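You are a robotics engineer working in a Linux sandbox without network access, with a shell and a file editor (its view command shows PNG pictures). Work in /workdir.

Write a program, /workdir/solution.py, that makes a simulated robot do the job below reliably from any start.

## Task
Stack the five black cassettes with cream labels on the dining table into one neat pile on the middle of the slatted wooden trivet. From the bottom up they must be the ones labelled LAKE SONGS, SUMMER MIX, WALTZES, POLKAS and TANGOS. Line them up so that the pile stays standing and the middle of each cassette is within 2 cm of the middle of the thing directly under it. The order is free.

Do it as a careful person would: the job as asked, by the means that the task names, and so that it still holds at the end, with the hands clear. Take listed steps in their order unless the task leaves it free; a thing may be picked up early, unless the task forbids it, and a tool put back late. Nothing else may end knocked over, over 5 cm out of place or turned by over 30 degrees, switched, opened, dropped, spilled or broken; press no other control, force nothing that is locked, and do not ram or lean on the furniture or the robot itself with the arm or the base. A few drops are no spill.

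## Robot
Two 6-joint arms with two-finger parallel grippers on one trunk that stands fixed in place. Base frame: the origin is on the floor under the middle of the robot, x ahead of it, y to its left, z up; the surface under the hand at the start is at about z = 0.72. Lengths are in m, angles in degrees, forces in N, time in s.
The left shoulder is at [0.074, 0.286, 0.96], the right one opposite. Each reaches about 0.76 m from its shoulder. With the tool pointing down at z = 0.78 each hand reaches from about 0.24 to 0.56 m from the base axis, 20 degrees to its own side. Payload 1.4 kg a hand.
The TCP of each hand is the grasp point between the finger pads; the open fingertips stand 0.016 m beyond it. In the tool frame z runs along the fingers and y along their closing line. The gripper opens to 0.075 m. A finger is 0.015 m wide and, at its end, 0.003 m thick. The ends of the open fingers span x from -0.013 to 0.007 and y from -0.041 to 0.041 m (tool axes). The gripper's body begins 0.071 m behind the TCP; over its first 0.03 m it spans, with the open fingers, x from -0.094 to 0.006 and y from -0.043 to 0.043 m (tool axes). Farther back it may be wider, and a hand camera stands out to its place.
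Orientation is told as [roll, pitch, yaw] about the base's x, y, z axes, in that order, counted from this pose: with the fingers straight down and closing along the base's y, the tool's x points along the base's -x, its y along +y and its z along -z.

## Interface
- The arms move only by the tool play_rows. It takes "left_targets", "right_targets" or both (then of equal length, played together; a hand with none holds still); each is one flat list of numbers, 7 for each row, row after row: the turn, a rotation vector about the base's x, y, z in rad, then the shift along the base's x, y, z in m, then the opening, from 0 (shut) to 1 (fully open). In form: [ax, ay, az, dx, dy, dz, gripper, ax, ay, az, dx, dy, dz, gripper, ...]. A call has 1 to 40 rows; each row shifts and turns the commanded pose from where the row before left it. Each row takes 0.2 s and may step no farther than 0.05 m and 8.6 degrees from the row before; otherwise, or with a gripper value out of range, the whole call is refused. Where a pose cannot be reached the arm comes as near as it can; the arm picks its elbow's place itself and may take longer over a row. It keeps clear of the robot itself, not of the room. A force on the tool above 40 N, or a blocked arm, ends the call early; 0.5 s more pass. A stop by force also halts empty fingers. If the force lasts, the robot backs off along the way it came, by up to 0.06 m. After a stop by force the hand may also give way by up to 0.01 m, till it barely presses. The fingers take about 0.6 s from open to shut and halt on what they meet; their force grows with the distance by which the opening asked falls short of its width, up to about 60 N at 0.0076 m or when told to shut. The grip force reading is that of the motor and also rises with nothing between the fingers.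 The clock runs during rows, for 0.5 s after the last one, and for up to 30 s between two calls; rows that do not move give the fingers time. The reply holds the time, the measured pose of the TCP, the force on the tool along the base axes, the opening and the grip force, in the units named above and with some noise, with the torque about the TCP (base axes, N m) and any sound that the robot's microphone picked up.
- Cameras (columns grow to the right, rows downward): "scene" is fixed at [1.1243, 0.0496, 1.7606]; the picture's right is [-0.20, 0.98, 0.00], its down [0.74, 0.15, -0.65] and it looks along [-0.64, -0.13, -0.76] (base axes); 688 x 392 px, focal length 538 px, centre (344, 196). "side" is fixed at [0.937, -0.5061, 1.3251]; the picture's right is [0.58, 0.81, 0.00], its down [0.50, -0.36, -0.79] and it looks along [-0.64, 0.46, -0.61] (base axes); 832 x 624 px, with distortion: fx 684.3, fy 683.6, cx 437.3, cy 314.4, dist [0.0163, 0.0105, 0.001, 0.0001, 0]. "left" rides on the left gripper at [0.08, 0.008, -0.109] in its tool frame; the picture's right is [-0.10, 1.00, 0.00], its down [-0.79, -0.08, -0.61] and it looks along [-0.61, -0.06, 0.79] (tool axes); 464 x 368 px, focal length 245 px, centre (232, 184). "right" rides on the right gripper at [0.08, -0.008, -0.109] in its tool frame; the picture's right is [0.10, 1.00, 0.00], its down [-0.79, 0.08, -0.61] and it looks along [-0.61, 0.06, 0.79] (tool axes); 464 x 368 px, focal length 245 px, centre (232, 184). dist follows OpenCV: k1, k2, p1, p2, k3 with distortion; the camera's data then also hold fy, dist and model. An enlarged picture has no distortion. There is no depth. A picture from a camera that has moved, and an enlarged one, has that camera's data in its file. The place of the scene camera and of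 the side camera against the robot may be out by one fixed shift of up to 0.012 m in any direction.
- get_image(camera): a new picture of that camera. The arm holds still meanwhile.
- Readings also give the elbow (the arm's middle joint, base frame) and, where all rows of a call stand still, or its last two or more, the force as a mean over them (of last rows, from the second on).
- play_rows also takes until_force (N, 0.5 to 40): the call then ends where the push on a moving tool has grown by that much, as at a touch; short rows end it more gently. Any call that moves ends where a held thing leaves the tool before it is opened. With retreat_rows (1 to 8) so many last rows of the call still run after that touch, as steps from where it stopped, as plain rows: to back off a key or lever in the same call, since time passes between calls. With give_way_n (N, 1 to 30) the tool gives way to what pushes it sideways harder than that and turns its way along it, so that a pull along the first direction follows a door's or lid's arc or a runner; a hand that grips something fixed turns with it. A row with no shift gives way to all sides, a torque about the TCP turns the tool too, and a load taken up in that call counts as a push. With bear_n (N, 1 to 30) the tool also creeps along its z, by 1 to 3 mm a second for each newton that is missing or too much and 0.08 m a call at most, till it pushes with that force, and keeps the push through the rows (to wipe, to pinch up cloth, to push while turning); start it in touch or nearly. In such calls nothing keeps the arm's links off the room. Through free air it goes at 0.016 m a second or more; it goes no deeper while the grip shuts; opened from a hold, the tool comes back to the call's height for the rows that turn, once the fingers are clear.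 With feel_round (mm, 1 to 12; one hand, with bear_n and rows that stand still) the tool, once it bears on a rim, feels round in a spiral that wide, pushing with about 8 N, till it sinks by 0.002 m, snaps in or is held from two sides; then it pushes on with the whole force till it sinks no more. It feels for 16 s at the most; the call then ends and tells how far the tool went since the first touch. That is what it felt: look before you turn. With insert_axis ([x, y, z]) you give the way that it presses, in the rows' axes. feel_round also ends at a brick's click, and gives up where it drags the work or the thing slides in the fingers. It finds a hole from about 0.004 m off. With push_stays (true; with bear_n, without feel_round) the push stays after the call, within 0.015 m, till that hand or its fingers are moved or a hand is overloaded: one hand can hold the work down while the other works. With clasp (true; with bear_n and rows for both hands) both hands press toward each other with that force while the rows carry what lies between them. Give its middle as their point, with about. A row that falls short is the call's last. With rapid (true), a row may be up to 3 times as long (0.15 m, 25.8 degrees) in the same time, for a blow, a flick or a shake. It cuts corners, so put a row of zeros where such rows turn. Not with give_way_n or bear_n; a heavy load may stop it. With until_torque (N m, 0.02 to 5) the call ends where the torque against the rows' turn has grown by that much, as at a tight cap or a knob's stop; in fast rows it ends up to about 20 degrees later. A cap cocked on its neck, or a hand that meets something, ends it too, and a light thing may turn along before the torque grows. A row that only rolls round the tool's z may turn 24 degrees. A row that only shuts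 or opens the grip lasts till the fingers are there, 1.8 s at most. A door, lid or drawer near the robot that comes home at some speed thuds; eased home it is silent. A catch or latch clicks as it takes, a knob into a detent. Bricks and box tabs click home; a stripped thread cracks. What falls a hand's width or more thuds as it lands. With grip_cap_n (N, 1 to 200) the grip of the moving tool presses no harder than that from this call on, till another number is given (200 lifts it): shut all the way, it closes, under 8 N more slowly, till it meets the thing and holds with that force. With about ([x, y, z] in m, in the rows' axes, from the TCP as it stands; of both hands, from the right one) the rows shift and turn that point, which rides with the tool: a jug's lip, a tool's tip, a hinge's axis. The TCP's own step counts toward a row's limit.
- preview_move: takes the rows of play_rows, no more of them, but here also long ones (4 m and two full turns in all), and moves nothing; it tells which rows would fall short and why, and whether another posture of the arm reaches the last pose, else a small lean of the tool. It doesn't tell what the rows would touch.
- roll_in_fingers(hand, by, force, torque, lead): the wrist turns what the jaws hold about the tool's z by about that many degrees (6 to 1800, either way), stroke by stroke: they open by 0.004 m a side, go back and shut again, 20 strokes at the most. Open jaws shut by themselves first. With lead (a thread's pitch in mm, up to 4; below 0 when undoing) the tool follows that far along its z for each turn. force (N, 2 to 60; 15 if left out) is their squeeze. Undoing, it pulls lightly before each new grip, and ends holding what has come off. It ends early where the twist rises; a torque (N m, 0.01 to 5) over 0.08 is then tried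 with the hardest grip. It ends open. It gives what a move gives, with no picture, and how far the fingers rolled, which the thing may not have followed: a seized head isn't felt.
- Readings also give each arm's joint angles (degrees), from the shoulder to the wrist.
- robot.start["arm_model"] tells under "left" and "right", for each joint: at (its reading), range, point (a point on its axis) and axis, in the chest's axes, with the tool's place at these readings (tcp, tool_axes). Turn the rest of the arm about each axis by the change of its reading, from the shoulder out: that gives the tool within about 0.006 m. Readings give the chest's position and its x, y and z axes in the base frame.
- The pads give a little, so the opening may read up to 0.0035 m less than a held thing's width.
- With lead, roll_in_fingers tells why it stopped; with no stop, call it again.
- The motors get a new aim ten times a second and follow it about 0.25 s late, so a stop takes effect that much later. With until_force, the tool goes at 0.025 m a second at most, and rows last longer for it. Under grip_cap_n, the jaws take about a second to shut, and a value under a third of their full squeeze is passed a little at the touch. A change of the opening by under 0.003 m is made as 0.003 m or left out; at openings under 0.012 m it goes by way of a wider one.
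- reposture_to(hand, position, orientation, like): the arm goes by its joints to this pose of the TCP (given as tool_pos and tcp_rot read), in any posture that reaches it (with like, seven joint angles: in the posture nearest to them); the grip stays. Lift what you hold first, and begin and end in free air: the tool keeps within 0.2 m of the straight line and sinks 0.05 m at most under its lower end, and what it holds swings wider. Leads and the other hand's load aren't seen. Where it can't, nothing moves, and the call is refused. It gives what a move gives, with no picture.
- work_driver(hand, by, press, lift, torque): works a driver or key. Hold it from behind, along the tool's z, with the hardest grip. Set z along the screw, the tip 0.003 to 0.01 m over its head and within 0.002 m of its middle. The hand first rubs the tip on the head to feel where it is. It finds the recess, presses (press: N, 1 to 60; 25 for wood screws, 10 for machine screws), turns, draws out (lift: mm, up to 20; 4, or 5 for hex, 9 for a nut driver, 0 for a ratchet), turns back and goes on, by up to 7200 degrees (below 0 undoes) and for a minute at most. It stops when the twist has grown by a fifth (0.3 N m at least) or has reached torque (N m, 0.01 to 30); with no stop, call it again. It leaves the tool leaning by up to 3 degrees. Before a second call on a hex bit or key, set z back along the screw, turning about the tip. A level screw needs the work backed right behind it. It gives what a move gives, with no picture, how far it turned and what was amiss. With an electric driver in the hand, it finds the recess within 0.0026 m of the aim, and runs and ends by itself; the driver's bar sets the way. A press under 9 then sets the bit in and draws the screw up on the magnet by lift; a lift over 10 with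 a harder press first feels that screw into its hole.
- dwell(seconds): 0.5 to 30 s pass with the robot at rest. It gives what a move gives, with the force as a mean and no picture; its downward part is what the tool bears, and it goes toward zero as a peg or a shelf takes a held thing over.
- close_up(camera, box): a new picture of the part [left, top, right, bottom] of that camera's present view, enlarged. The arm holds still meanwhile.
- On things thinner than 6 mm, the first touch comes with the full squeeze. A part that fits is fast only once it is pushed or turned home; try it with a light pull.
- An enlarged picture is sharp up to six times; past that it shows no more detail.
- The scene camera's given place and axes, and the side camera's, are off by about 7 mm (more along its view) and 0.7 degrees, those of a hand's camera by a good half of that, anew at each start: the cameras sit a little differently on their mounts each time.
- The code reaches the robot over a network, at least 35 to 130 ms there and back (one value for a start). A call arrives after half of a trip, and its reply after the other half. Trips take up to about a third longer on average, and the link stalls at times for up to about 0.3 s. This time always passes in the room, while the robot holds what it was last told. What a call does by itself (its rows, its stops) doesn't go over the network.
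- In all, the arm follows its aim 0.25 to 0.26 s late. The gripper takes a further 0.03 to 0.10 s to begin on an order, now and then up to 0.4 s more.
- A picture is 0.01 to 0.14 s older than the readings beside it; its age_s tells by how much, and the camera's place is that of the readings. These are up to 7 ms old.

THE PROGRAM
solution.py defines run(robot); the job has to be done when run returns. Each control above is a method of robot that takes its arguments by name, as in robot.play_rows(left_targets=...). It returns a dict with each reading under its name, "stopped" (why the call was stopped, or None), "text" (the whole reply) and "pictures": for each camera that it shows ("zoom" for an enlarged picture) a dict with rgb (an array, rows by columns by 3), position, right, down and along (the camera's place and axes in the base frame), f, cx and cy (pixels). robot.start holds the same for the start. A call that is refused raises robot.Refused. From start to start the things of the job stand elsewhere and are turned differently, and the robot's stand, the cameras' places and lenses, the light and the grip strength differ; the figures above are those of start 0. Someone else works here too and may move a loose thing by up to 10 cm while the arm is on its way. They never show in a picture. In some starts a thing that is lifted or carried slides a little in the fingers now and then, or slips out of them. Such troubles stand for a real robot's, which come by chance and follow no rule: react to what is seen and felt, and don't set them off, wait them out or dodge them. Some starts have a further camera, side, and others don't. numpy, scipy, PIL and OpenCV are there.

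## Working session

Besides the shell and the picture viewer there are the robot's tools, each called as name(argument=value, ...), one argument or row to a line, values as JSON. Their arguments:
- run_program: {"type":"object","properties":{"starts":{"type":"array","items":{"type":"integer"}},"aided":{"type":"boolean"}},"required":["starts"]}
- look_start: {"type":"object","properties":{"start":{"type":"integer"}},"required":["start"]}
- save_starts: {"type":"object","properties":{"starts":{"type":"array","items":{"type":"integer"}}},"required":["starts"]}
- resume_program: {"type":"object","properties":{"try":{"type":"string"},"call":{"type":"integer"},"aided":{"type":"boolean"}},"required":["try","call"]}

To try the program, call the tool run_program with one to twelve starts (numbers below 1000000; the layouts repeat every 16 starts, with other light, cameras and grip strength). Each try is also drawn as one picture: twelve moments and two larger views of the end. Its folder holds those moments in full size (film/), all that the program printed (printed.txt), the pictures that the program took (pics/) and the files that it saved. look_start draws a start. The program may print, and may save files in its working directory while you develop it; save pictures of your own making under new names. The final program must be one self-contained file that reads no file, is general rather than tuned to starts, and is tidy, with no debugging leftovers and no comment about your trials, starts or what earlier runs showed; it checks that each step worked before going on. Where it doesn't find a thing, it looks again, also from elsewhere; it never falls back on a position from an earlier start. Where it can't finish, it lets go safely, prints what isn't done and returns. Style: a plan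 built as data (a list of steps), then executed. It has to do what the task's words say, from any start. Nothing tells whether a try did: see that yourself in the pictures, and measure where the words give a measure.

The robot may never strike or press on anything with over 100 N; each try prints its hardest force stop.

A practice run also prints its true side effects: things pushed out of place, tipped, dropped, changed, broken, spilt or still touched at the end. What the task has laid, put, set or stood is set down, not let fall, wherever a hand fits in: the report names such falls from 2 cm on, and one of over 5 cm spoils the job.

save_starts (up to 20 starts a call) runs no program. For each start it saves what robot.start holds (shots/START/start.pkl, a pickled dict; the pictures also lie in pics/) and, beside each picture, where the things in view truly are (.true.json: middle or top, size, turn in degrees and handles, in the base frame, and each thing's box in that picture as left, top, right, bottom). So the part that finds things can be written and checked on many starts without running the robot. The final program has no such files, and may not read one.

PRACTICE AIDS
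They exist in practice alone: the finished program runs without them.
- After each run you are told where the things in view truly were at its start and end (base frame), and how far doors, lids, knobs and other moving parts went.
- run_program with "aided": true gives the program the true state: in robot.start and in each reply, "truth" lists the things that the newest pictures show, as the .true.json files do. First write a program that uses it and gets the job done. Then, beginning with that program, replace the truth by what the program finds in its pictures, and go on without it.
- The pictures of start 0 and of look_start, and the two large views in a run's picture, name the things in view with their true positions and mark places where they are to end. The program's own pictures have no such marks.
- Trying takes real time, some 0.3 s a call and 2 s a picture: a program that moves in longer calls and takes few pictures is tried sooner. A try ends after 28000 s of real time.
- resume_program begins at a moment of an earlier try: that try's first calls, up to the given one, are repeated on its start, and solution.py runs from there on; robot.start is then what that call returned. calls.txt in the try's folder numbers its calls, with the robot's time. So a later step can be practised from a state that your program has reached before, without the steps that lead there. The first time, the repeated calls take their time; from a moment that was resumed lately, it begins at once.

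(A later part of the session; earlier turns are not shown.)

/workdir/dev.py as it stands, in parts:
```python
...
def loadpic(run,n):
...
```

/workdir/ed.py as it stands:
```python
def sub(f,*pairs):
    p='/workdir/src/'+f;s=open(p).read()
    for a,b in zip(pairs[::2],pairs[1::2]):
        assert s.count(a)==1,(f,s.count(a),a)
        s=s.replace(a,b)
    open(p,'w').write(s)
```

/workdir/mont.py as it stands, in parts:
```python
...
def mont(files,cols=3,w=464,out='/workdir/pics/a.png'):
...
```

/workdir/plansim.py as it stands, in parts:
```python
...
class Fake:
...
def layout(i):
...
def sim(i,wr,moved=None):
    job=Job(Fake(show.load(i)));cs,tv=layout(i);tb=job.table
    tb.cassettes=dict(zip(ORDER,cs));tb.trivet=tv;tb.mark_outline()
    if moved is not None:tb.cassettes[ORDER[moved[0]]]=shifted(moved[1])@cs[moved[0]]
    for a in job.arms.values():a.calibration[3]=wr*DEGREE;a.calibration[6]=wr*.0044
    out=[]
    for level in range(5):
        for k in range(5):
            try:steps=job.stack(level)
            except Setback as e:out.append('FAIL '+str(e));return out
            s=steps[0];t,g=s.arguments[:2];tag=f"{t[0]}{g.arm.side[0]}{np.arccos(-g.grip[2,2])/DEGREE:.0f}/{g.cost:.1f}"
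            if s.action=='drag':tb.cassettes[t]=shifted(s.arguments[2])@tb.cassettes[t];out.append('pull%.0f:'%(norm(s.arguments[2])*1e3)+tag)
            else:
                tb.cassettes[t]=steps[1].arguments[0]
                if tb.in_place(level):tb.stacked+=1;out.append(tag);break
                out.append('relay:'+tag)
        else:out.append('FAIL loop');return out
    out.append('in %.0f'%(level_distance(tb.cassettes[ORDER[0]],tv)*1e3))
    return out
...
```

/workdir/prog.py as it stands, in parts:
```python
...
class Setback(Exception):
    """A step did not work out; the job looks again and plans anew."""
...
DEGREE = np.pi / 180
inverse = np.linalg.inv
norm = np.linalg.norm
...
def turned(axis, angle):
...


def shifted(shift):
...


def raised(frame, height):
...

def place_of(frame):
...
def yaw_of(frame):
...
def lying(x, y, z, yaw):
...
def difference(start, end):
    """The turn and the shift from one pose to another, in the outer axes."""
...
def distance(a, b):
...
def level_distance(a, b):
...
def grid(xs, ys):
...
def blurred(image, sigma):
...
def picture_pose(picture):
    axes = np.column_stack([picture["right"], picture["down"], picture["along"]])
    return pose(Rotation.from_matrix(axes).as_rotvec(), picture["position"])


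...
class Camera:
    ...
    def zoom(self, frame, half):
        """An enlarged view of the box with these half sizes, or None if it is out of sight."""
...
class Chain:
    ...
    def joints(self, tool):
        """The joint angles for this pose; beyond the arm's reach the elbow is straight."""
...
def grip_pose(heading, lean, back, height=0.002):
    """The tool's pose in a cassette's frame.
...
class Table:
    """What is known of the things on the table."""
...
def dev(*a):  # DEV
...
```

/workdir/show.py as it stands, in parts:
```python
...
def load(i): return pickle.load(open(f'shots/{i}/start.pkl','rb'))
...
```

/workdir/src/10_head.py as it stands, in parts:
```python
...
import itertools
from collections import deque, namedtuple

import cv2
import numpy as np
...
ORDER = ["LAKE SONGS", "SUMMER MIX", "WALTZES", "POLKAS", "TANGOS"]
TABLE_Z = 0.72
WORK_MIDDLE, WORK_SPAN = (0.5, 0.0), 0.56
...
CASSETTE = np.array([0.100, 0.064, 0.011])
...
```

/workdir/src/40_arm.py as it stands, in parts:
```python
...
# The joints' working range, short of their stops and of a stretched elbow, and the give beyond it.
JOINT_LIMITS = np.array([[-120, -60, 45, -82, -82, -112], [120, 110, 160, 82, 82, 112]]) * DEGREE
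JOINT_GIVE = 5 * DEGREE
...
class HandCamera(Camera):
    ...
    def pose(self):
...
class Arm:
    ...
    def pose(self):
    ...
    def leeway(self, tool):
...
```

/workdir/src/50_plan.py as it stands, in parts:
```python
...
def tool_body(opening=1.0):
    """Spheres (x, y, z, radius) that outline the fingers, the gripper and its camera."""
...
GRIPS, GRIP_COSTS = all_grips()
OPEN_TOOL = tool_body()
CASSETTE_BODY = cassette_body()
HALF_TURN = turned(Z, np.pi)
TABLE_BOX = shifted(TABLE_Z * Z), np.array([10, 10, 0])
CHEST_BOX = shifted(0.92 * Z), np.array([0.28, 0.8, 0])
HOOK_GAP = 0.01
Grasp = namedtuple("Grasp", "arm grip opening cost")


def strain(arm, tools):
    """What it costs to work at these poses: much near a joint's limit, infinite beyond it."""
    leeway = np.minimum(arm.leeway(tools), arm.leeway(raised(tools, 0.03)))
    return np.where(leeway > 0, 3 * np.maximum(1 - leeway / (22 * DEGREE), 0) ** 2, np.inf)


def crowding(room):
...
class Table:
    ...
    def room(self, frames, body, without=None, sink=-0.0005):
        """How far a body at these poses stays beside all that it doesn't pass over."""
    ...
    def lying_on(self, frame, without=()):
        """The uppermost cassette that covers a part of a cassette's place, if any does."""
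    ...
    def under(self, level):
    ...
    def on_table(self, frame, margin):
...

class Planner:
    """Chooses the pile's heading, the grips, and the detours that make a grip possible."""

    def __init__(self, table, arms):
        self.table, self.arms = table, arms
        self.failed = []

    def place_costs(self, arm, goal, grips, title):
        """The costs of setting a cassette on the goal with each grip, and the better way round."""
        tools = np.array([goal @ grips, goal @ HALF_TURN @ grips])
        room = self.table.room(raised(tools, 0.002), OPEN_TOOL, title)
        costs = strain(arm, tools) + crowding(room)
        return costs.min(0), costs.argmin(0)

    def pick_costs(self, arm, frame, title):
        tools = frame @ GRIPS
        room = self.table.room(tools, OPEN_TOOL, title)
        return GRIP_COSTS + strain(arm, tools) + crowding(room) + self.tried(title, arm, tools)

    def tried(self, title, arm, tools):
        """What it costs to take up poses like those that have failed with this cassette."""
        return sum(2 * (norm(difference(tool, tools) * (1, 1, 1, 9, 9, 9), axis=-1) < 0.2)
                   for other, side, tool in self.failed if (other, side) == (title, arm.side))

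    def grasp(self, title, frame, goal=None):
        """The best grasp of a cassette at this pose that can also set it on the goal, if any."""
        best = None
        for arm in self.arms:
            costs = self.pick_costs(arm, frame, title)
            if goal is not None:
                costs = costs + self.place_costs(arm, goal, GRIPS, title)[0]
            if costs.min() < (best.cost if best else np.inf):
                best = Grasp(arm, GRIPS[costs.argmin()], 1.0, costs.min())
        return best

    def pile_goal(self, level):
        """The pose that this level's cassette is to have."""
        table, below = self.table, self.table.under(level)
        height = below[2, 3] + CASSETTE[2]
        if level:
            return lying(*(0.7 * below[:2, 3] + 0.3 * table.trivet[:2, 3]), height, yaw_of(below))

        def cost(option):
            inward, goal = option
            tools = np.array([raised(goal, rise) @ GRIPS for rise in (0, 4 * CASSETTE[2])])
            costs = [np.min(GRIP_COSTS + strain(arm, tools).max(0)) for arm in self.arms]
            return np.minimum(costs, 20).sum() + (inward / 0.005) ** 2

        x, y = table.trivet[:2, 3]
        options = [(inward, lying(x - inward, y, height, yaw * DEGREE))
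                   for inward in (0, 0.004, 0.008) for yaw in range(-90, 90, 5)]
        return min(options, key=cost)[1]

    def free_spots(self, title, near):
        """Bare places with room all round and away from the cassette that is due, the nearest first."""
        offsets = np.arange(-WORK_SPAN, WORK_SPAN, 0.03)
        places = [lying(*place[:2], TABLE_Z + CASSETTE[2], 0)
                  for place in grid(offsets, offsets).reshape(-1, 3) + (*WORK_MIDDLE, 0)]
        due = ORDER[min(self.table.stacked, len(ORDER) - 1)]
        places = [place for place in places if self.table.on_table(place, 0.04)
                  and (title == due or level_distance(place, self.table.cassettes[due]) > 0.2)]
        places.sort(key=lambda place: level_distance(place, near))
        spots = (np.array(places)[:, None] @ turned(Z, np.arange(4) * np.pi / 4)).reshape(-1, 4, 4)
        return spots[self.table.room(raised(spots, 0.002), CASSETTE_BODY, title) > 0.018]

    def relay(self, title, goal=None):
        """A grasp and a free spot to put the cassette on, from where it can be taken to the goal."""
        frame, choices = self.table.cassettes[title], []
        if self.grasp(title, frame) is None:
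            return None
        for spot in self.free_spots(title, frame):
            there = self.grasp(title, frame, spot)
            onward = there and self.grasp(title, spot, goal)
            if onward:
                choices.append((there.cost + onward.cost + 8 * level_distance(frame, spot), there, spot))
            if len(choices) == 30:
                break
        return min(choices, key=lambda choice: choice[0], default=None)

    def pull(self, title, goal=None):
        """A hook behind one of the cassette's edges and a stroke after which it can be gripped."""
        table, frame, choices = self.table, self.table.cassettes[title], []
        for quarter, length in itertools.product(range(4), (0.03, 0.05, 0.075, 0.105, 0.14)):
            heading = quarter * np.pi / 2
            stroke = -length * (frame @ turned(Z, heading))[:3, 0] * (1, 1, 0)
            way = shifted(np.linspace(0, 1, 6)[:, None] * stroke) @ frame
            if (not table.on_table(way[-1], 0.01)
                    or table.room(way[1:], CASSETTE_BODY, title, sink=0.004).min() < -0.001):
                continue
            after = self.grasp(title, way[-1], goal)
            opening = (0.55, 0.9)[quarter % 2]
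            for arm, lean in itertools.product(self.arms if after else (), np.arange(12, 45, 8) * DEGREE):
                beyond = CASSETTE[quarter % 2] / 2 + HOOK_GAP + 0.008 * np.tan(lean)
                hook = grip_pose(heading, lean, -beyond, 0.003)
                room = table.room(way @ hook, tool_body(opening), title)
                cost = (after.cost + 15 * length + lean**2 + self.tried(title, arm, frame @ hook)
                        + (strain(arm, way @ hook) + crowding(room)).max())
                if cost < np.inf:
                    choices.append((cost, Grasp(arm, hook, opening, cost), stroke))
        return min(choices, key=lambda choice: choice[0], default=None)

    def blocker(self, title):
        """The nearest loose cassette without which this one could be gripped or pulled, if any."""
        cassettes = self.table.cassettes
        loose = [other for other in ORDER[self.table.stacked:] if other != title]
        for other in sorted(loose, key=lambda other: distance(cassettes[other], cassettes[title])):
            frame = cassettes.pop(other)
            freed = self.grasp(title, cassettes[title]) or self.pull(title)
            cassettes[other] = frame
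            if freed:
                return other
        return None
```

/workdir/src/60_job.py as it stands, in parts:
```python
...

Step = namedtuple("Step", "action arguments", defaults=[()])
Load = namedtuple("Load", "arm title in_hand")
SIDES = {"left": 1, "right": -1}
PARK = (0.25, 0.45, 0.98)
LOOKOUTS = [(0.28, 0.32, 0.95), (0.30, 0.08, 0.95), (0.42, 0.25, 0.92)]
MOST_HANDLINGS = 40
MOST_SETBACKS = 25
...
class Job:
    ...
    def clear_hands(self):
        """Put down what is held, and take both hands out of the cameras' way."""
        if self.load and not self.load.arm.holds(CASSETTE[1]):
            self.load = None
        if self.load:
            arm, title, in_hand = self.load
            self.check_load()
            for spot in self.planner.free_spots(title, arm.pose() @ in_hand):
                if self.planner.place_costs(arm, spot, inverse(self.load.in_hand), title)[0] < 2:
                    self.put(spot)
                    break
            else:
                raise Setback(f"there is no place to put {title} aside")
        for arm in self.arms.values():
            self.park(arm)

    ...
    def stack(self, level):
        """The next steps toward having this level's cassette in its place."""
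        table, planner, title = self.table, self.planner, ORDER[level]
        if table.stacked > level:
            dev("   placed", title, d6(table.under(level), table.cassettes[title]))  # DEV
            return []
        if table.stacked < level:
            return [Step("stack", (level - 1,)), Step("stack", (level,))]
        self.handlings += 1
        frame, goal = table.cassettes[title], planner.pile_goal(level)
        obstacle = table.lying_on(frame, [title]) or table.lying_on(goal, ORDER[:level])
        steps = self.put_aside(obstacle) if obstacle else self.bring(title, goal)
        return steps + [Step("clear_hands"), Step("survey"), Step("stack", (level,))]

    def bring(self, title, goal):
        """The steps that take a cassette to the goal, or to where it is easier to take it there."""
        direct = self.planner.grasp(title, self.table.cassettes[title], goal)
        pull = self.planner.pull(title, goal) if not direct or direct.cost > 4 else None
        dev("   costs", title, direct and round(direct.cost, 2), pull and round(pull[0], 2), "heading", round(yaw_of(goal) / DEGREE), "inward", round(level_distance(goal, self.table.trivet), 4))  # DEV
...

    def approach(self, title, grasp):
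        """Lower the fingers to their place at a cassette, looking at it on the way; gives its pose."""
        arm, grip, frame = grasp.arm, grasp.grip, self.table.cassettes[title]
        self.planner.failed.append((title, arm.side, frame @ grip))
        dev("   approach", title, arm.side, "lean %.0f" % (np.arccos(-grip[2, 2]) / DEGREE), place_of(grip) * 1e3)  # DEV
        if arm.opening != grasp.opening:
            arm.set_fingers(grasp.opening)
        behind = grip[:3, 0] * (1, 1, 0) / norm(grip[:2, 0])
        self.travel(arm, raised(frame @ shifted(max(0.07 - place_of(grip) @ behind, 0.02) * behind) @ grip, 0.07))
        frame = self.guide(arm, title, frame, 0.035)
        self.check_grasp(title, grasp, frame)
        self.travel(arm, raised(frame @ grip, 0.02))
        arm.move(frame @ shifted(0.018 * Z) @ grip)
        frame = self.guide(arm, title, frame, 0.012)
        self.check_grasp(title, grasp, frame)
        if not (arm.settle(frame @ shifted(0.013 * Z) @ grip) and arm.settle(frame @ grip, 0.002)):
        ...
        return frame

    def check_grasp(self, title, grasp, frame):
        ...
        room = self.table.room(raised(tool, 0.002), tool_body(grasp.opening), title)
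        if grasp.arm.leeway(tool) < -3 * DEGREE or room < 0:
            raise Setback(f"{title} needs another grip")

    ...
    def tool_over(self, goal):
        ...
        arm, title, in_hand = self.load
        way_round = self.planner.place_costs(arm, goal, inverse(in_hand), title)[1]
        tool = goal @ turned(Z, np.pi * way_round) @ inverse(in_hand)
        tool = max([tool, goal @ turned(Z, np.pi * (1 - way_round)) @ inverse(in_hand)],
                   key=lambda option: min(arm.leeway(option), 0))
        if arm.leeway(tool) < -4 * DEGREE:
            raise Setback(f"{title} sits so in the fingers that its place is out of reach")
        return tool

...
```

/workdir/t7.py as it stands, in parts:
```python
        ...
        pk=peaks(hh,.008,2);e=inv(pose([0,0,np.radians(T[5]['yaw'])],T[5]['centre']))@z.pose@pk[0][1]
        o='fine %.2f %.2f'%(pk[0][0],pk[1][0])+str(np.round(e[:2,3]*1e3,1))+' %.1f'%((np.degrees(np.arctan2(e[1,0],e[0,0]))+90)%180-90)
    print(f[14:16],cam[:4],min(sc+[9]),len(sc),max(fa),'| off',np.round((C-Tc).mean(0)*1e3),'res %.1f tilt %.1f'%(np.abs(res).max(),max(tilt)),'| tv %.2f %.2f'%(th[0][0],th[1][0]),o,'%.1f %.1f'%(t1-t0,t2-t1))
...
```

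```bash
cd /workdir; timeout 300 python -u - <<'E'
from plansim import *
job=Job(Fake(show.load(7)));a=job.arms['left'];print(a.chain.lengths,a.chain.foot*1e3,a.chain.wrist*1e3,a.chain.crook/DEGREE)
for yaw in (-40,-25,-10,5,25):
  for lv in(0,4):
    for lean in (44,48,52):
      T=lying(.682,0,.739+.011*lv,yaw*DEGREE)@grip_pose(0,lean*DEGREE,.035)
      print(yaw,lv,lean,a.chain.joints(T)/DEGREE,a.chain.joints(raised(T,.03))/DEGREE)
E
```

```text
[np.float64(0.020008498194517242), np.float64(0.2640208135734756), np.float64(0.2523129009781307), np.float64(0.07403400574745343)] [ 60.1 300.1 960.1] [ -44.1   -0.  -166.2] 13.747831962675097
-40 0 44 [-22.6  76.6  43.6  17.1 -12.   12.7] [-22.6  73.3  43.4  20.7 -12.   12.7]
-40 0 48 [-22.3  72.8  54.    6.6 -13.1  12.1] [-22.3  69.1  54.2  10.  -13.1  12.1]
-40 0 52 [-21.9  70.5  61.7  -2.8 -14.1  11.4] [-21.9  66.6  62.3   0.5 -14.1  11.4]
-40 4 44 [-22.6  72.   42.8  22.6 -12.   12.7] [-22.6  69.9  40.1  27.4 -12.   12.7]
-40 4 48 [-22.3  67.6  53.9  11.8 -13.1  12.1] [-22.3  64.9  52.4  16.1 -13.1  12.1]
-40 4 52 [-21.9  64.9  62.2   2.3 -14.1  11.4] [-21.9  61.7  61.3   6.4 -14.1  11.4]
-25 0 44 [-25.9  74.4  48.4  13.2   0.6  -0.7] [-25.9  71.   48.2  16.7   0.6  -0.7]
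-25 0 48 [-26.   71.1  57.9   3.    0.7  -0.6] [-26.   67.4  58.2   6.4   0.7  -0.6]
-25 0 52 [-26.   69.   65.3  -6.3   0.8  -0.6] [-26.   65.   65.9  -2.9   0.8  -0.6]
-25 4 44 [-25.9  69.7  47.7  18.6   0.6  -0.7] [-25.9  67.3  45.4  23.3   0.6  -0.7]
-25 4 48 [-26.   65.8  58.    8.2   0.7  -0.6] [-26.   62.9  56.6  12.5   0.7  -0.6]
-25 4 52 [-26.   63.3  65.8  -1.2   0.8  -0.6] [-26.   60.   65.    3.    0.8  -0.6]
-10 0 44 [-29.2  77.1  42.5  18.   13.2 -14.1] [-29.2  73.8  42.2  21.6  13.2 -14.1]
-10 0 48 [-29.6  73.2  53.1   7.4  14.4 -13.4] [-29.6  69.6  53.3  10.8  14.4 -13.4]
-10 0 52 [-30.   70.9  60.9  -2.   15.6 -12.6] [-30.   67.   61.5   1.3  15.6 -12.6]
-10 4 44 [-29.2  72.6  41.5  23.5  13.2 -14.1] [-29.2  70.5  38.7  28.4  13.2 -14.1]
-10 4 48 [-29.6  68.1  53.   12.6  14.4 -13.4] [-29.6  65.3  51.4  17.   14.4 -13.4]
-10 4 52 [-30.   65.3  61.4   3.1  15.6 -12.6] [-30.   62.1  60.4   7.2  15.6 -12.6]
5 0 44 [-32.1  90.7  13.7  38.   24.8 -28.5] [-32.1  87.4  13.7  41.3  24.8 -28.5]
5 0 48 [-32.8  81.7  34.4  22.6  27.1 -27.4] [-32.8  78.3  34.5  26.   27.1 -27.4]
5 0 52 [-33.4  77.5  45.7  11.7  29.3 -26. ] [-33.4  73.8  46.3  14.9  29.3 -26. ]
5 4 44 [-32.1  85.9  13.7  42.8  24.8 -28.5] [-32.1  82.6  13.7  46.1  24.8 -28.5]
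5 4 48 [-32.8  77.1  33.7  27.9  27.1 -27.4] [-32.8  75.5  30.2  33.1  27.1 -27.4]
5 4 52 [-33.4  72.3  46.1  16.6  29.3 -26. ] [-33.4  69.6  44.5  20.9  29.3 -26. ]
25 0 44 [-34.9  89.8  13.7  50.6  36.9 -51.1] [-34.9  86.8  13.7  53.6  36.9 -51.1]
25 0 48 [-35.8  90.7  13.7  47.1  40.4 -50.1] [-35.8  87.6  13.7  50.2  40.4 -50.1]
25 0 52 [-36.7  91.7  13.7  43.3  43.9 -48.8] [-36.7  88.5  13.7  46.4  43.9 -48.8]
25 4 44 [-34.9  85.4  13.7  55.   36.9 -51.1] [-34.9  82.4  13.7  58.   36.9 -51.1]
25 4 48 [-35.8  86.2  13.7  51.6  40.4 -50.1] [-35.8  83.1  13.7  54.7  40.4 -50.1]
25 4 52 [-36.7  87.1  13.7  47.9  43.9 -48.8] [-36.7  84.   13.7  51.   43.9 -48.8]
```

```bash
cd /workdir; python - <<'E'
s=open('src/50_plan.py').read()
i=s.index('class Planner:')
s=s[:i]+'''class Planner:
    """Chooses the pile's heading, the grips, and the detours that make a grip possible."""

    def __init__(self, table, arms):
        self.table, self.arms = table, arms
        self.failed = []

    def tried(self, title, arm, tools):
        """What it costs to take up poses like those that have failed with this cassette."""
        return sum(2 * (norm(difference(tool, tools) * (1, 1, 1, 9, 9, 9), axis=-1) < 0.2)
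                   for other, side, tool in self.failed if (other, side) == (title, arm.side))

    def work_costs(self, arm, tools, title, body=OPEN_TOOL):
        costs = strain(arm, tools)
        possible = costs < np.inf
        costs[possible] += crowding(self.table.room(tools[possible], body, title))
        return costs

    def pick_costs(self, title, frame):
        """For each arm and each grip, the cost of taking a cassette from this pose."""
        return np.array([GRIP_COSTS + self.work_costs(arm, frame @ GRIPS, title)
                         + self.tried(title, arm, frame @ GRIPS) for arm in self.arms])

    def place_costs(self, title, goal):
        """For each arm and each grip, the cost of laying a cassette on the goal, either way round."""
        if goal is None:
            return 0
        tools = raised(goal, 0.002) @ BOTH_WAYS[:, None] @ GRIPS
        return np.array([self.work_costs(arm, tools, title).min(0) for arm in self.arms])

    def cheapest(self, costs):
        arm, grip = np.unravel_index(costs.argmin(), costs.shape)
        return Grasp(self.arms[arm], GRIPS[grip], 1.0), costs.min()

    def pile_goal(self, level):
        """The pose that this level's cassette is to have."""
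        table, below = self.table, self.table.under(level)
        height = below[2, 3] + CASSETTE[2]
        if level:
            middle = (below + table.under(1))[:2, 3] / 2
            return lying(*middle, height, yaw_of(below))

        def cost(option):
            inward, goal = option
            tools = np.array([raised(goal, rise) @ GRIPS for rise in (0, 4 * CASSETTE[2])])
            costs = [np.min(GRIP_COSTS + strain(arm, tools).max(0)) for arm in self.arms]
            return 2 * min(costs) + min(max(costs), 7) + (inward / 0.005) ** 2

        x, y = table.trivet[:2, 3]
        options = [(inward, lying(x - inward, y, height, yaw * DEGREE))
                   for inward in (0, 0.004, 0.008) for yaw in range(-90, 90, 5)]
        return min(options, key=cost)[1]

    def free_spots(self, title, near):
        """Bare places with room all round and away from the cassette that is due, the nearest first."""
        table, offsets = self.table, np.arange(-WORK_SPAN, WORK_SPAN, 0.03)
        due = ORDER[min(table.stacked, len(ORDER) - 1)]
        places = [lying(*place[:2], TABLE_Z + CASSETTE[2], 0)
                  for place in grid(offsets, offsets).reshape(-1, 3) + (*WORK_MIDDLE, 0)]
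        places = [place for place in places if table.on_table(place, 0.04)
                  and (title == due or level_distance(place, table.cassettes[due]) > 0.2)]
        places.sort(key=lambda place: level_distance(place, near))
        spots = (np.reshape(places, (-1, 1, 4, 4)) @ turned(Z, np.arange(4) * np.pi / 4)).reshape(-1, 4, 4)
        return spots[table.room(raised(spots, 0.002), CASSETTE_BODY, title) > 0.018]

    def direct(self, title, goal):
        """Take the cassette and lay it on the goal."""
        frame = self.table.cassettes[title]
        grasp, cost = self.cheapest(self.pick_costs(title, frame) + self.place_costs(title, goal))
        return Way(cost, [Step("take", (title, grasp)), Step("put", (goal,))])

    def relay(self, title, goal):
        """Lay the cassette on a free spot, from where it can be taken to the goal, if there is one."""
        frame, best = self.table.cassettes[title], NO_WAY
        picks, places = self.pick_costs(title, frame), self.place_costs(title, goal)
        least = picks.min() + np.min(places) + 2
        for spot in self.free_spots(title, frame):
            carry = 2 + 8 * level_distance(frame, spot)
            if least + carry - 2 >= best.cost:
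                break
            grasp, cost = self.cheapest(picks + self.place_costs(title, spot))
            if cost < best.cost:
                cost += carry + np.min(self.pick_costs(title, spot) + places)
            if cost < best.cost:
                best = Way(cost, [Step("take", (title, grasp)), Step("put", (spot,))])
        return best

    def pull(self, title, goal):
        """Hook the fingertips behind an edge and draw the cassette to where it can be gripped."""
        table, frame, best = self.table, self.table.cassettes[title], NO_WAY
        places = self.place_costs(title, goal)
        for quarter, length in itertools.product(range(4), (0.03, 0.05, 0.075, 0.105, 0.14)):
            heading, opening = quarter * np.pi / 2, (0.55, 0.9)[quarter % 2]
            stroke = -length * (frame @ turned(Z, heading))[:3, 0] * (1, 1, 0)
            way = shifted(np.linspace(0, 1, 8)[:, None] * stroke) @ frame
            if (not table.on_table(way[-1], 0.01)
                    or table.room(way[1:], CASSETTE_BODY, title, sink=0.004).min() < -0.001):
                continue
            onward = 1 + 15 * length + np.min(self.pick_costs(title, way[-1]) + places)
            for arm, lean in itertools.product(self.arms, np.arange(12, 45, 8) * DEGREE):
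                beyond = CASSETTE[quarter % 2] / 2 + HOOK_GAP + 0.008 * np.tan(lean)
                hook = grip_pose(heading, lean, -beyond, 0.003)
                cost = (onward + lean**2 + self.tried(title, arm, frame @ hook)
                        + self.work_costs(arm, way @ hook, title, tool_body(opening)).max())
                if cost < best.cost:
                    best = Way(cost, [Step("drag", (title, Grasp(arm, hook, opening), stroke))])
        return best

    def way(self, title, goal=None, depth=2):
        """The best next move toward having a cassette on the goal, or without one on a free spot."""
        best = NO_WAY if goal is None else self.direct(title, goal)
        for detour, worth in ((self.pull, 4), (self.relay, 7)) if goal is not None else ((self.relay, 0),):
            if best.cost > worth:
                best = min(best, detour(title, goal), key=cost_of)
        if best.cost > 12 and self.pick_costs(title, self.table.cassettes[title]).min() > 5:
            nearer = self.pull(title, None)
            blocker = depth and nearer.cost > 8 and self.blocker(title)
            nearer = self.way(blocker, depth=depth - 1) if blocker else nearer
            best = min(best, Way(nearer.cost + 6, nearer.steps), key=cost_of)
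        return best

    def blocker(self, title):
        """The nearest loose cassette without which this one is easily gripped or pulled, if any."""
        cassettes = self.table.cassettes
        loose = [other for other in ORDER[self.table.stacked:] if other != title]
        for other in sorted(loose, key=lambda other: distance(cassettes[other], cassettes[title])):
            frame = cassettes.pop(other)
            cost = min(self.pick_costs(title, cassettes[title]).min(), self.pull(title, None).cost)
            cassettes[other] = frame
            if cost < 8:
                return other
        return None
'''
open('src/50_plan.py','w').write(s)
from ed import sub
sub('50_plan.py',
"HALF_TURN = turned(Z, np.pi)\n","BOTH_WAYS = turned(Z, np.array([0, np.pi]))\n",
'''Grasp = namedtuple("Grasp", "arm grip opening cost")
''','''Step = namedtuple("Step", "action arguments", defaults=[()])
Grasp = namedtuple("Grasp", "arm grip opening")
Way = namedtuple("Way", "cost steps")
NO_WAY = Way(np.inf, [])
cost_of = attrgetter("cost")
''',
'''    """What it costs to work at these poses: much near a joint's limit, infinite beyond it."""''',
'''    """What it costs to work at these poses: much near a joint's limit, infinite well beyond it."""''',
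"    return np.where(leeway > 0, 3 * np.maximum(1 - leeway / (22 * DEGREE), 0) ** 2, np.inf)",
"""    costs = 3 * np.maximum(1 - leeway / (22 * DEGREE), 0) ** 2 + 6 * (leeway < 0)
    return np.where(leeway > -JOINT_GIVE / 2, costs, np.inf)""")
sub('10_head.py',"from collections import deque, namedtuple\n","from collections import deque, namedtuple\nfrom operator import attrgetter\n")
sub('40_arm.py',"[[-120, -60, 45,","[[-120, -60, 44,")
s=open('src/60_job.py').read()
i=s.index('        frame, goal = table.cassettes[title], planner.pile_goal(level)');j=s.index('    def approach(')
s=s[:i]+'''        frame, goal = table.cassettes[title], planner.pile_goal(level)
        obstacle = table.lying_on(frame, [title]) or table.lying_on(goal, ORDER[:level])
        way = planner.way(obstacle) if obstacle else planner.way(title, goal)
        dev("   way", title, obstacle, round(way.cost, 2), [s.action for s in way.steps], "heading", round(yaw_of(goal) / DEGREE), "inward", round(level_distance(goal, self.table.trivet), 4))  # DEV
        if not way.steps:
            raise Setback(f"there is no way to move {obstacle or title}")
        return way.steps + [Step("clear_hands"), Step("survey"), Step("stack", (level,))]

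'''+s[j:]
s=s.replace('''Step = namedtuple("Step", "action arguments", defaults=[()])\n''','')
open('src/60_job.py','w').write(s)
sub('60_job.py',
'''        way_round = self.planner.place_costs(arm, goal, inverse(in_hand), title)[1]
        tool = goal @ turned(Z, np.pi * way_round) @ inverse(in_hand)
        tool = max([tool, goal @ turned(Z, np.pi * (1 - way_round)) @ inverse(in_hand)],
                   key=lambda option: min(arm.leeway(option), 0))
        if arm.leeway(tool) < -4 * DEGREE:
''','''        tools = goal @ BOTH_WAYS @ inverse(in_hand)
        costs = self.planner.work_costs(arm, raised(tools, 0.002), title)
        tool = tools[np.argmin(np.minimum(costs, 100) - arm.leeway(tools))]
        if arm.leeway(tool) < -JOINT_GIVE:
''',
"if self.planner.place_costs(arm, spot, inverse(self.load.in_hand), title)[0] < 2:",
"tools = raised(spot, 0.002) @ BOTH_WAYS @ inverse(self.load.in_hand)\n                if self.planner.work_costs(arm, tools, title).min() < 2:",
"grasp.arm.leeway(tool) < -3 * DEGREE","grasp.arm.leeway(tool) < -JOINT_GIVE")
s=open('plansim.py').read()
s=s.replace('/{g.cost:.1f}"','/{job.lastcost:.1f}"').replace("    out=[]\n","    out=[];w=job.planner.way\n    def way(*a,**k):\n        r=w(*a,**k);job.lastcost=r.cost;return r\n    job.planner.way=way\n")
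s=s.replace("'in %.0f'%(level_distance(tb.cassettes[ORDER[0]],tv)*1e3)","'in %.0f hd %.0f'%(level_distance(tb.cassettes[ORDER[0]],tv)*1e3,yaw_of(tb.cassettes[ORDER[0]])/DEGREE)")
open('plansim.py','w').write(s)
E
./build.sh; timeout 500 python -u plansim.py; rm -f dev.txt
```

```text
0 -6 Ll48/2.5 Sr28/1.0 Wr32/1.0 Pr32/1.1 Tr32/1.2 in 0 hd -25 (0s)
0 0 Ll48/2.2 Sr24/0.8 Wr24/0.8 Pr24/0.8 Tr24/0.8 in 0 hd -20 (0s)
0 6 Ll48/2.2 Sr24/0.8 Wr24/0.8 Pr24/0.8 Tr24/1.3 in 0 hd -20 (0s)
1 -6 Ll36/1.4 Sr36/2.0 Wl36/1.4 Pl36/1.4 Tl36/1.4 in 0 hd 0 (0s)
1 0 Ll28/1.1 Sr32/1.2 Wl28/1.0 Pl32/1.0 Tl32/1.1 in 0 hd -5 (0s)
1 6 Ll28/1.1 Sr32/1.2 Wl28/1.0 Pl32/1.0 Tl32/1.1 in 0 hd -5 (0s)
2 -6 Ll28/1.0 Sr36/2.8 Wl28/1.1 Pl32/1.0 Tl36/1.5 in 0 hd -5 (0s)
2 0 Ll28/0.9 Sr32/1.6 Wl28/0.9 Pl28/0.9 Tr32/1.2 in 0 hd 5 (0s)
2 6 Ll28/0.9 Sr32/1.6 Wr32/1.1 Pl28/0.9 Tr32/1.2 in 0 hd 5 (0s)
3 -6 Ll44/2.8 Sr36/1.4 Wr36/1.3 Pr36/1.4 Tr36/3.3 in 0 hd -5 (0s)
3 0 Ll40/2.0 Sr28/1.0 Wr32/1.0 Pr32/1.1 Tr28/2.2 in 0 hd -5 (0s)
3 6 Ll40/2.0 Sr28/1.0 Wr32/1.0 Pr32/1.1 Tr28/2.4 in 0 hd -5 (0s)
4 -6 relay:Ll16/8.9 Lr48/3.2 pull30:Sr28/6.8 Sr48/5.1 Wr48/3.1 Pr48/3.2 Tr48/3.7 in 0 hd 20 (3s)
4 0 relay:Ll12/5.7 Lr48/2.2 Sr44/3.5 Wr48/2.2 Pr48/2.2 Tr48/2.4 in 0 hd 20 (3s)
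4 6 relay:Ll12/5.7 Lr48/2.2 Sr44/3.7 Wr48/2.2 Pr48/2.2 Tr48/2.4 in 0 hd 20 (3s)
5 -6 pull50:Ll36/3.6 Ll36/1.5 pull30:Sr28/4.5 Sr44/2.7 Wl36/1.5 Pl36/1.4 Tr44/2.2 in 0 hd -5 (1s)
5 0 Ll32/2.0 Sr36/1.8 Wl32/1.3 Pl32/1.2 Tr40/1.5 in 0 hd 0 (0s)
5 6 Ll32/2.0 Sr36/1.8 Wr36/1.5 Pl32/1.2 Tr40/1.5 in 0 hd 0 (0s)
6 -6 Ll48/2.5 Sr44/2.4 Wr44/1.9 Pr44/1.9 Tr44/1.9 in 0 hd -10 (0s)
6 0 Ll44/2.0 Sr36/1.5 Wr36/1.4 Pr36/1.4 Tr36/1.4 in 0 hd -5 (0s)
6 6 Ll44/2.1 Sr36/1.5 Wr36/1.4 Pr36/1.4 Tr36/1.4 in 0 hd -5 (0s)
7 -6 pull75:Ll36/9.6 Ll48/7.0 pull105:Sr44/9.8 relay:Sr16/8.7 Sl48/5.0 Wl48/5.1 Pl48/5.3 pull50:Tr12/7.6 Tl48/5.8 in 4 hd -25 (10s)
7 0 pull50:Ll36/6.9 Ll48/4.8 pull75:Sr36/9.2 relay:Sr12/6.8 Sl48/3.2 Wl48/3.2 Pl48/3.2 pull30:Tr12/4.9 Tl48/3.4 in 0 hd -25 (3s)
7 6 pull50:Ll36/7.1 Ll48/4.9 pull75:Sr36/9.2 relay:Sr12/6.8 Sl48/3.2 Wl48/3.2 Pl48/3.2 pull30:Tr12/4.9 Tl48/3.4 in 0 hd -25 (3s)
8 -6 pull50:Ll36/5.1 Ll48/3.0 Sr36/1.5 Wr36/1.3 Pr36/1.3 Tr36/1.9 in 0 hd -10 (1s)
8 0 Ll44/3.5 Sr28/1.1 Wr28/1.0 Pr32/1.0 Tr32/1.8 in 0 hd -10 (0s)
8 6 Ll44/3.5 Sr28/1.1 Wr28/1.0 Pr32/1.0 Tl44/1.9 in 0 hd -10 (0s)
9 -6 pull50:Ll36/4.6 Ll48/2.4 Sr40/2.2 Wr40/1.6 Pr40/1.6 Tr40/1.8 in 0 hd -5 (1s)
9 0 Ll44/3.0 Sr32/1.5 Wr32/1.2 Pr36/1.3 Tr36/1.3 in 0 hd -5 (0s)
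9 6 Ll44/3.0 Sr32/1.6 Wr32/1.2 Pr36/1.3 Tr36/1.3 in 0 hd -5 (0s)
10 -6 Ll48/4.9 Sr40/2.8 Wr48/2.8 Pr44/2.2 Tl48/2.9 in 0 hd -15 (0s)
10 0 Ll48/3.0 Sr36/1.6 Wr48/2.2 Pr36/1.4 Tr36/1.7 in 0 hd -10 (0s)
10 6 Ll48/3.0 Sr36/1.7 Wr48/2.2 Pr36/1.8 Tr36/2.0 in 0 hd -10 (0s)
11 -6 Ll44/3.1 relay:Tr16/11.4 pull30:Sr28/6.0 Sr44/4.1 Wl48/2.2 Pl48/2.2 Tl48/2.2 in 0 hd -5 (1s)
11 0 Ll44/2.8 Sr40/2.6 Wr40/1.6 Pr40/1.6 Tr40/2.0 in 0 hd 5 (0s)
11 6 Ll44/2.8 Sr40/2.6 Wr40/1.6 Pr40/1.6 Tr40/2.1 in 0 hd 5 (0s)
12 -6 pull105:Ll44/8.7 Ll48/5.5 pull140:Sr28/6.7 Sl48/3.3 Wl48/5.1 Pl48/3.4 Tl48/3.4 in 0 hd -25 (1s)
12 0 pull75:Ll36/7.1 Ll48/4.6 Sr48/4.6 Wr48/4.3 Pl48/3.0 Tl48/3.1 in 4 hd 0 (1s)
12 6 pull75:Ll36/7.3 Ll48/4.8 Sr48/4.7 Wr48/4.3 Pl48/3.0 Tl48/3.1 in 4 hd 0 (1s)
13 -6 pull30:Ll28/5.4 Ll44/3.7 pull105:Sr44/6.4 Sr44/3.2 Wr48/2.2 Pl48/2.2 Tl48/2.2 in 0 hd -5 (1s)
13 0 Ll44/2.9 pull75:Sr36/4.7 Sr40/2.0 Wr40/1.6 Pr40/1.6 Tr40/1.7 in 0 hd 0 (0s)
13 6 Ll44/2.9 pull75:Sr36/4.7 Sr40/2.0 Wr40/1.6 Pr40/1.6 Tr40/1.7 in 0 hd 0 (0s)
14 -6 Ll44/1.9 Sr36/2.5 Wr36/1.4 Pr36/1.4 Tr36/1.4 in 0 hd -10 (0s)
14 0 Ll40/1.6 Sr32/1.2 Wr32/1.1 Pr32/1.1 Tr32/1.1 in 0 hd -10 (0s)
14 6 Ll40/1.6 Sr32/1.2 Wr32/1.1 Pr32/1.1 Tr32/1.1 in 0 hd -10 (0s)
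15 -6 relay:Ll16/8.1 Lr44/1.9 Sr40/2.9 Wr44/1.8 Pr44/1.9 Tr44/1.9 in 0 hd -25 (3s)
15 0 Ll48/5.4 Sr32/1.6 Wr32/1.2 Pr36/1.2 Tr36/1.3 in 0 hd -20 (1s)
15 6 Ll48/5.6 Sr32/1.7 Wr32/1.2 Pr36/1.2 Tr36/1.3 in 0 hd -20 (1s)
```

```bash
cd /workdir; cat > t11.py <<'E'
from plansim import *
import plansim
rng=np.random.default_rng(int(sys.argv[1]));n=0
for k in range(60):
    i=rng.integers(16);c=rng.choice([0,1,0,1,2,3,4]);a=rng.uniform(0,6.28);d=np.array([np.cos(a),np.sin(a),0])*.1;wr=rng.choice([-5,-3,3,5])
    cs,tv=layout(i);tb=Table();tb.cassettes=dict(zip(ORDER,cs));tb.trivet=tv;f=shifted(d)@cs[c]
    if tb.room(raised(f,.002),CASSETTE_BODY,ORDER[c])<.005:continue
    n+=1;t=time.time();o=sim(i,wr,(c,d))
    if 'FAIL' in o[-1] or len(o)>10:print(i,wr,ORDER[c],place_of(f)[:2]*1e3,*o,'%.0fs'%(time.time()-t))
print(n)
E
(timeout 550 python -u t11.py 1 > o1.txt & timeout 550 python -u t11.py 2 > o2.txt; wait); cat o1.txt o2.txt; rm -f dev.txt
```

```text
43
43
```

```bash
cd /workdir; ls runs/010_start15/pics | grep png | sed -n 28,48p | tr '\n' ' '; cat mont.py
```

```text
031_zoom.png 033_zoom.png 034_zoom.png 035_zoom.png 038_zoom.png 043_zoom.png 046_zoom.png 050_zoom.png 052_zoom.png 056_zoom.png 058_zoom.png 061_zoom.png 062_zoom.png 064_zoom.png 065_zoom.png 068_zoom.png 069_zoom.png 073_zoom.png 074_zoom.png 077_zoom.png 078_zoom.png import sys,cv2,numpy as np
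def mont(files,cols=3,w=464,out='/workdir/pics/a.png'):
    ims=[]
    for f in files:
        im=cv2.imread(f) if isinstance(f,str) else f
        h=int(w*.79);s=min(w/im.shape[1],h/im.shape[0]);im=cv2.resize(im,None,fx=s,fy=s,interpolation=cv2.INTER_AREA)
        c=np.zeros((h,w,3),'u1');c[:im.shape[0],:im.shape[1]]=im[:h,:w]
        if isinstance(f,str):cv2.putText(c,f.split('/')[-1],(3,12),0,.45,(0,255,0),1)
        ims.append(c)
    while len(ims)%cols:ims.append(ims[0]*0)
    cv2.imwrite(out,np.vstack([np.hstack(ims[i:i+cols]) for i in range(0,len(ims),cols)]))
if __name__=='__main__':
    import glob
    d=sys.argv[1];cols=int(sys.argv[2]);mont([glob.glob(f'/workdir/runs/{d}/pics/{int(n):03d}_*.png')[0] for n in sys.argv[3:]],cols)
```

```bash
cd /workdir; sed -n 34,52p runs/010_start15/calls.txt | tr '\n' ';'; python mont.py 010_start15 3 38 43 46 50 52 56
```

```text
34 24.1 s play_rows;35 24.1 s close_up;36 28.6 s play_rows;37 29.8 s play_rows;38 34.7 s play_rows;39 34.8 s close_up;40 36.5 s play_rows;41 36.6 s close_up;42 38.8 s play_rows;43 43.8 s play_rows;44 43.8 s close_up;45 45.6 s play_rows;46 45.6 s close_up;47 48.6 s play_rows;48 53.4 s play_rows;49 53.5 s close_up;50 55.2 s play_rows;51 55.3 s close_up;52 58.7 s play_rows;
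```

View /workdir/pics/a.png

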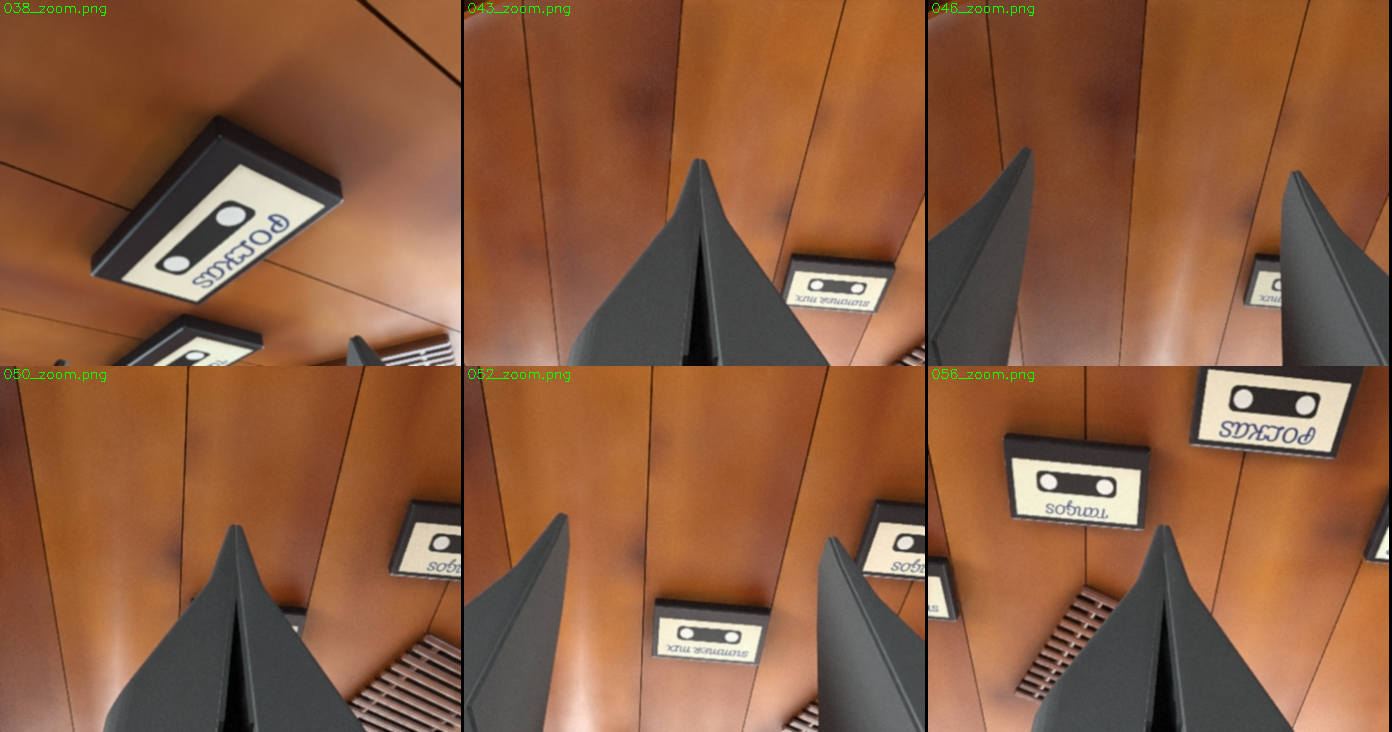

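```bash
cd /workdir; cat > t12.py <<'E'
from dev import *
import re,show
from mont import mont
ims=[]
for run in sorted(glob.glob('runs/0[01]*')):
    run=run[5:]
    if int(run[:3])<9:continue
    fs=sorted(glob.glob(f'runs/{run}/pics/*zoom.json'));js=[json.load(open(f)) for f in fs]
    for k in range(len(fs)-1):
        a,b=js[k],js[k+1]
        if abs(a['f']-b['f'])<1e-6 and abs(a['cx']-b['cx'])<1e-6 and norm(np.subtract(a['position'],b['position']))<.001 and a['position'][2]>1.0 and a['position'][0]<.5:
            A,B=[np.float32(loadpic(run,int(f.split('/')[-1][:3]))['rgb']) for f in fs[k:k+2]]
            if np.abs(A-B).mean()<8:continue
            gain=np.median((B+5)/(A+5),axis=(0,1))
            m0=np.clip(norm(blurred(B-A,1),axis=2)/20-.5,0,1);m1=np.clip(norm(blurred(B+5-gain*(A+5),1),axis=2)/20-.5,0,1)
            print(run,fs[k][-13:-10],np.round(gain*100),'%.2f %.2f'%(m0[:120].mean(),m1[:120].mean()))
            ims.append(np.uint8(255*np.dstack([m0,m1,m1])))
mont(ims,6,260)
E
python t12.py
```

```text
009_start0 027 [91. 91. 91.] 0.36 0.00
009_start0 045 [102. 102. 103.] 0.00 0.00
010_start1 027 [93. 93. 93.] 0.20 0.00
010_start1 046 [98. 98. 98.] 0.00 0.00
010_start12 027 [104. 104. 105.] 0.00 0.00
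010_start12 044 [98. 98. 98.] 0.00 0.00
010_start13 024 [104. 104. 105.] 0.00 0.00
010_start13 040 [103. 103. 105.] 0.00 0.00
010_start15 025 [108. 108. 109.] 0.24 0.00
010_start15 043 [88. 88. 89.] 0.58 0.00
010_start15 050 [110. 110. 112.] 0.39 0.00
010_start15 056 [95. 95. 95.] 0.06 0.00
010_start4 025 [ 99. 100. 100.] 0.00 0.00
010_start4 043 [105. 105. 106.] 0.00 0.00
010_start7 025 [104. 104. 105.] 0.00 0.00
010_start7 043 [97. 97. 96.] 0.00 0.00
011_start15 004 [108. 108. 109.] 0.24 0.00
011_start4 004 [97. 97. 98.] 0.00 0.00
014_start4 004 [97. 97. 98.] 0.00 0.00
```

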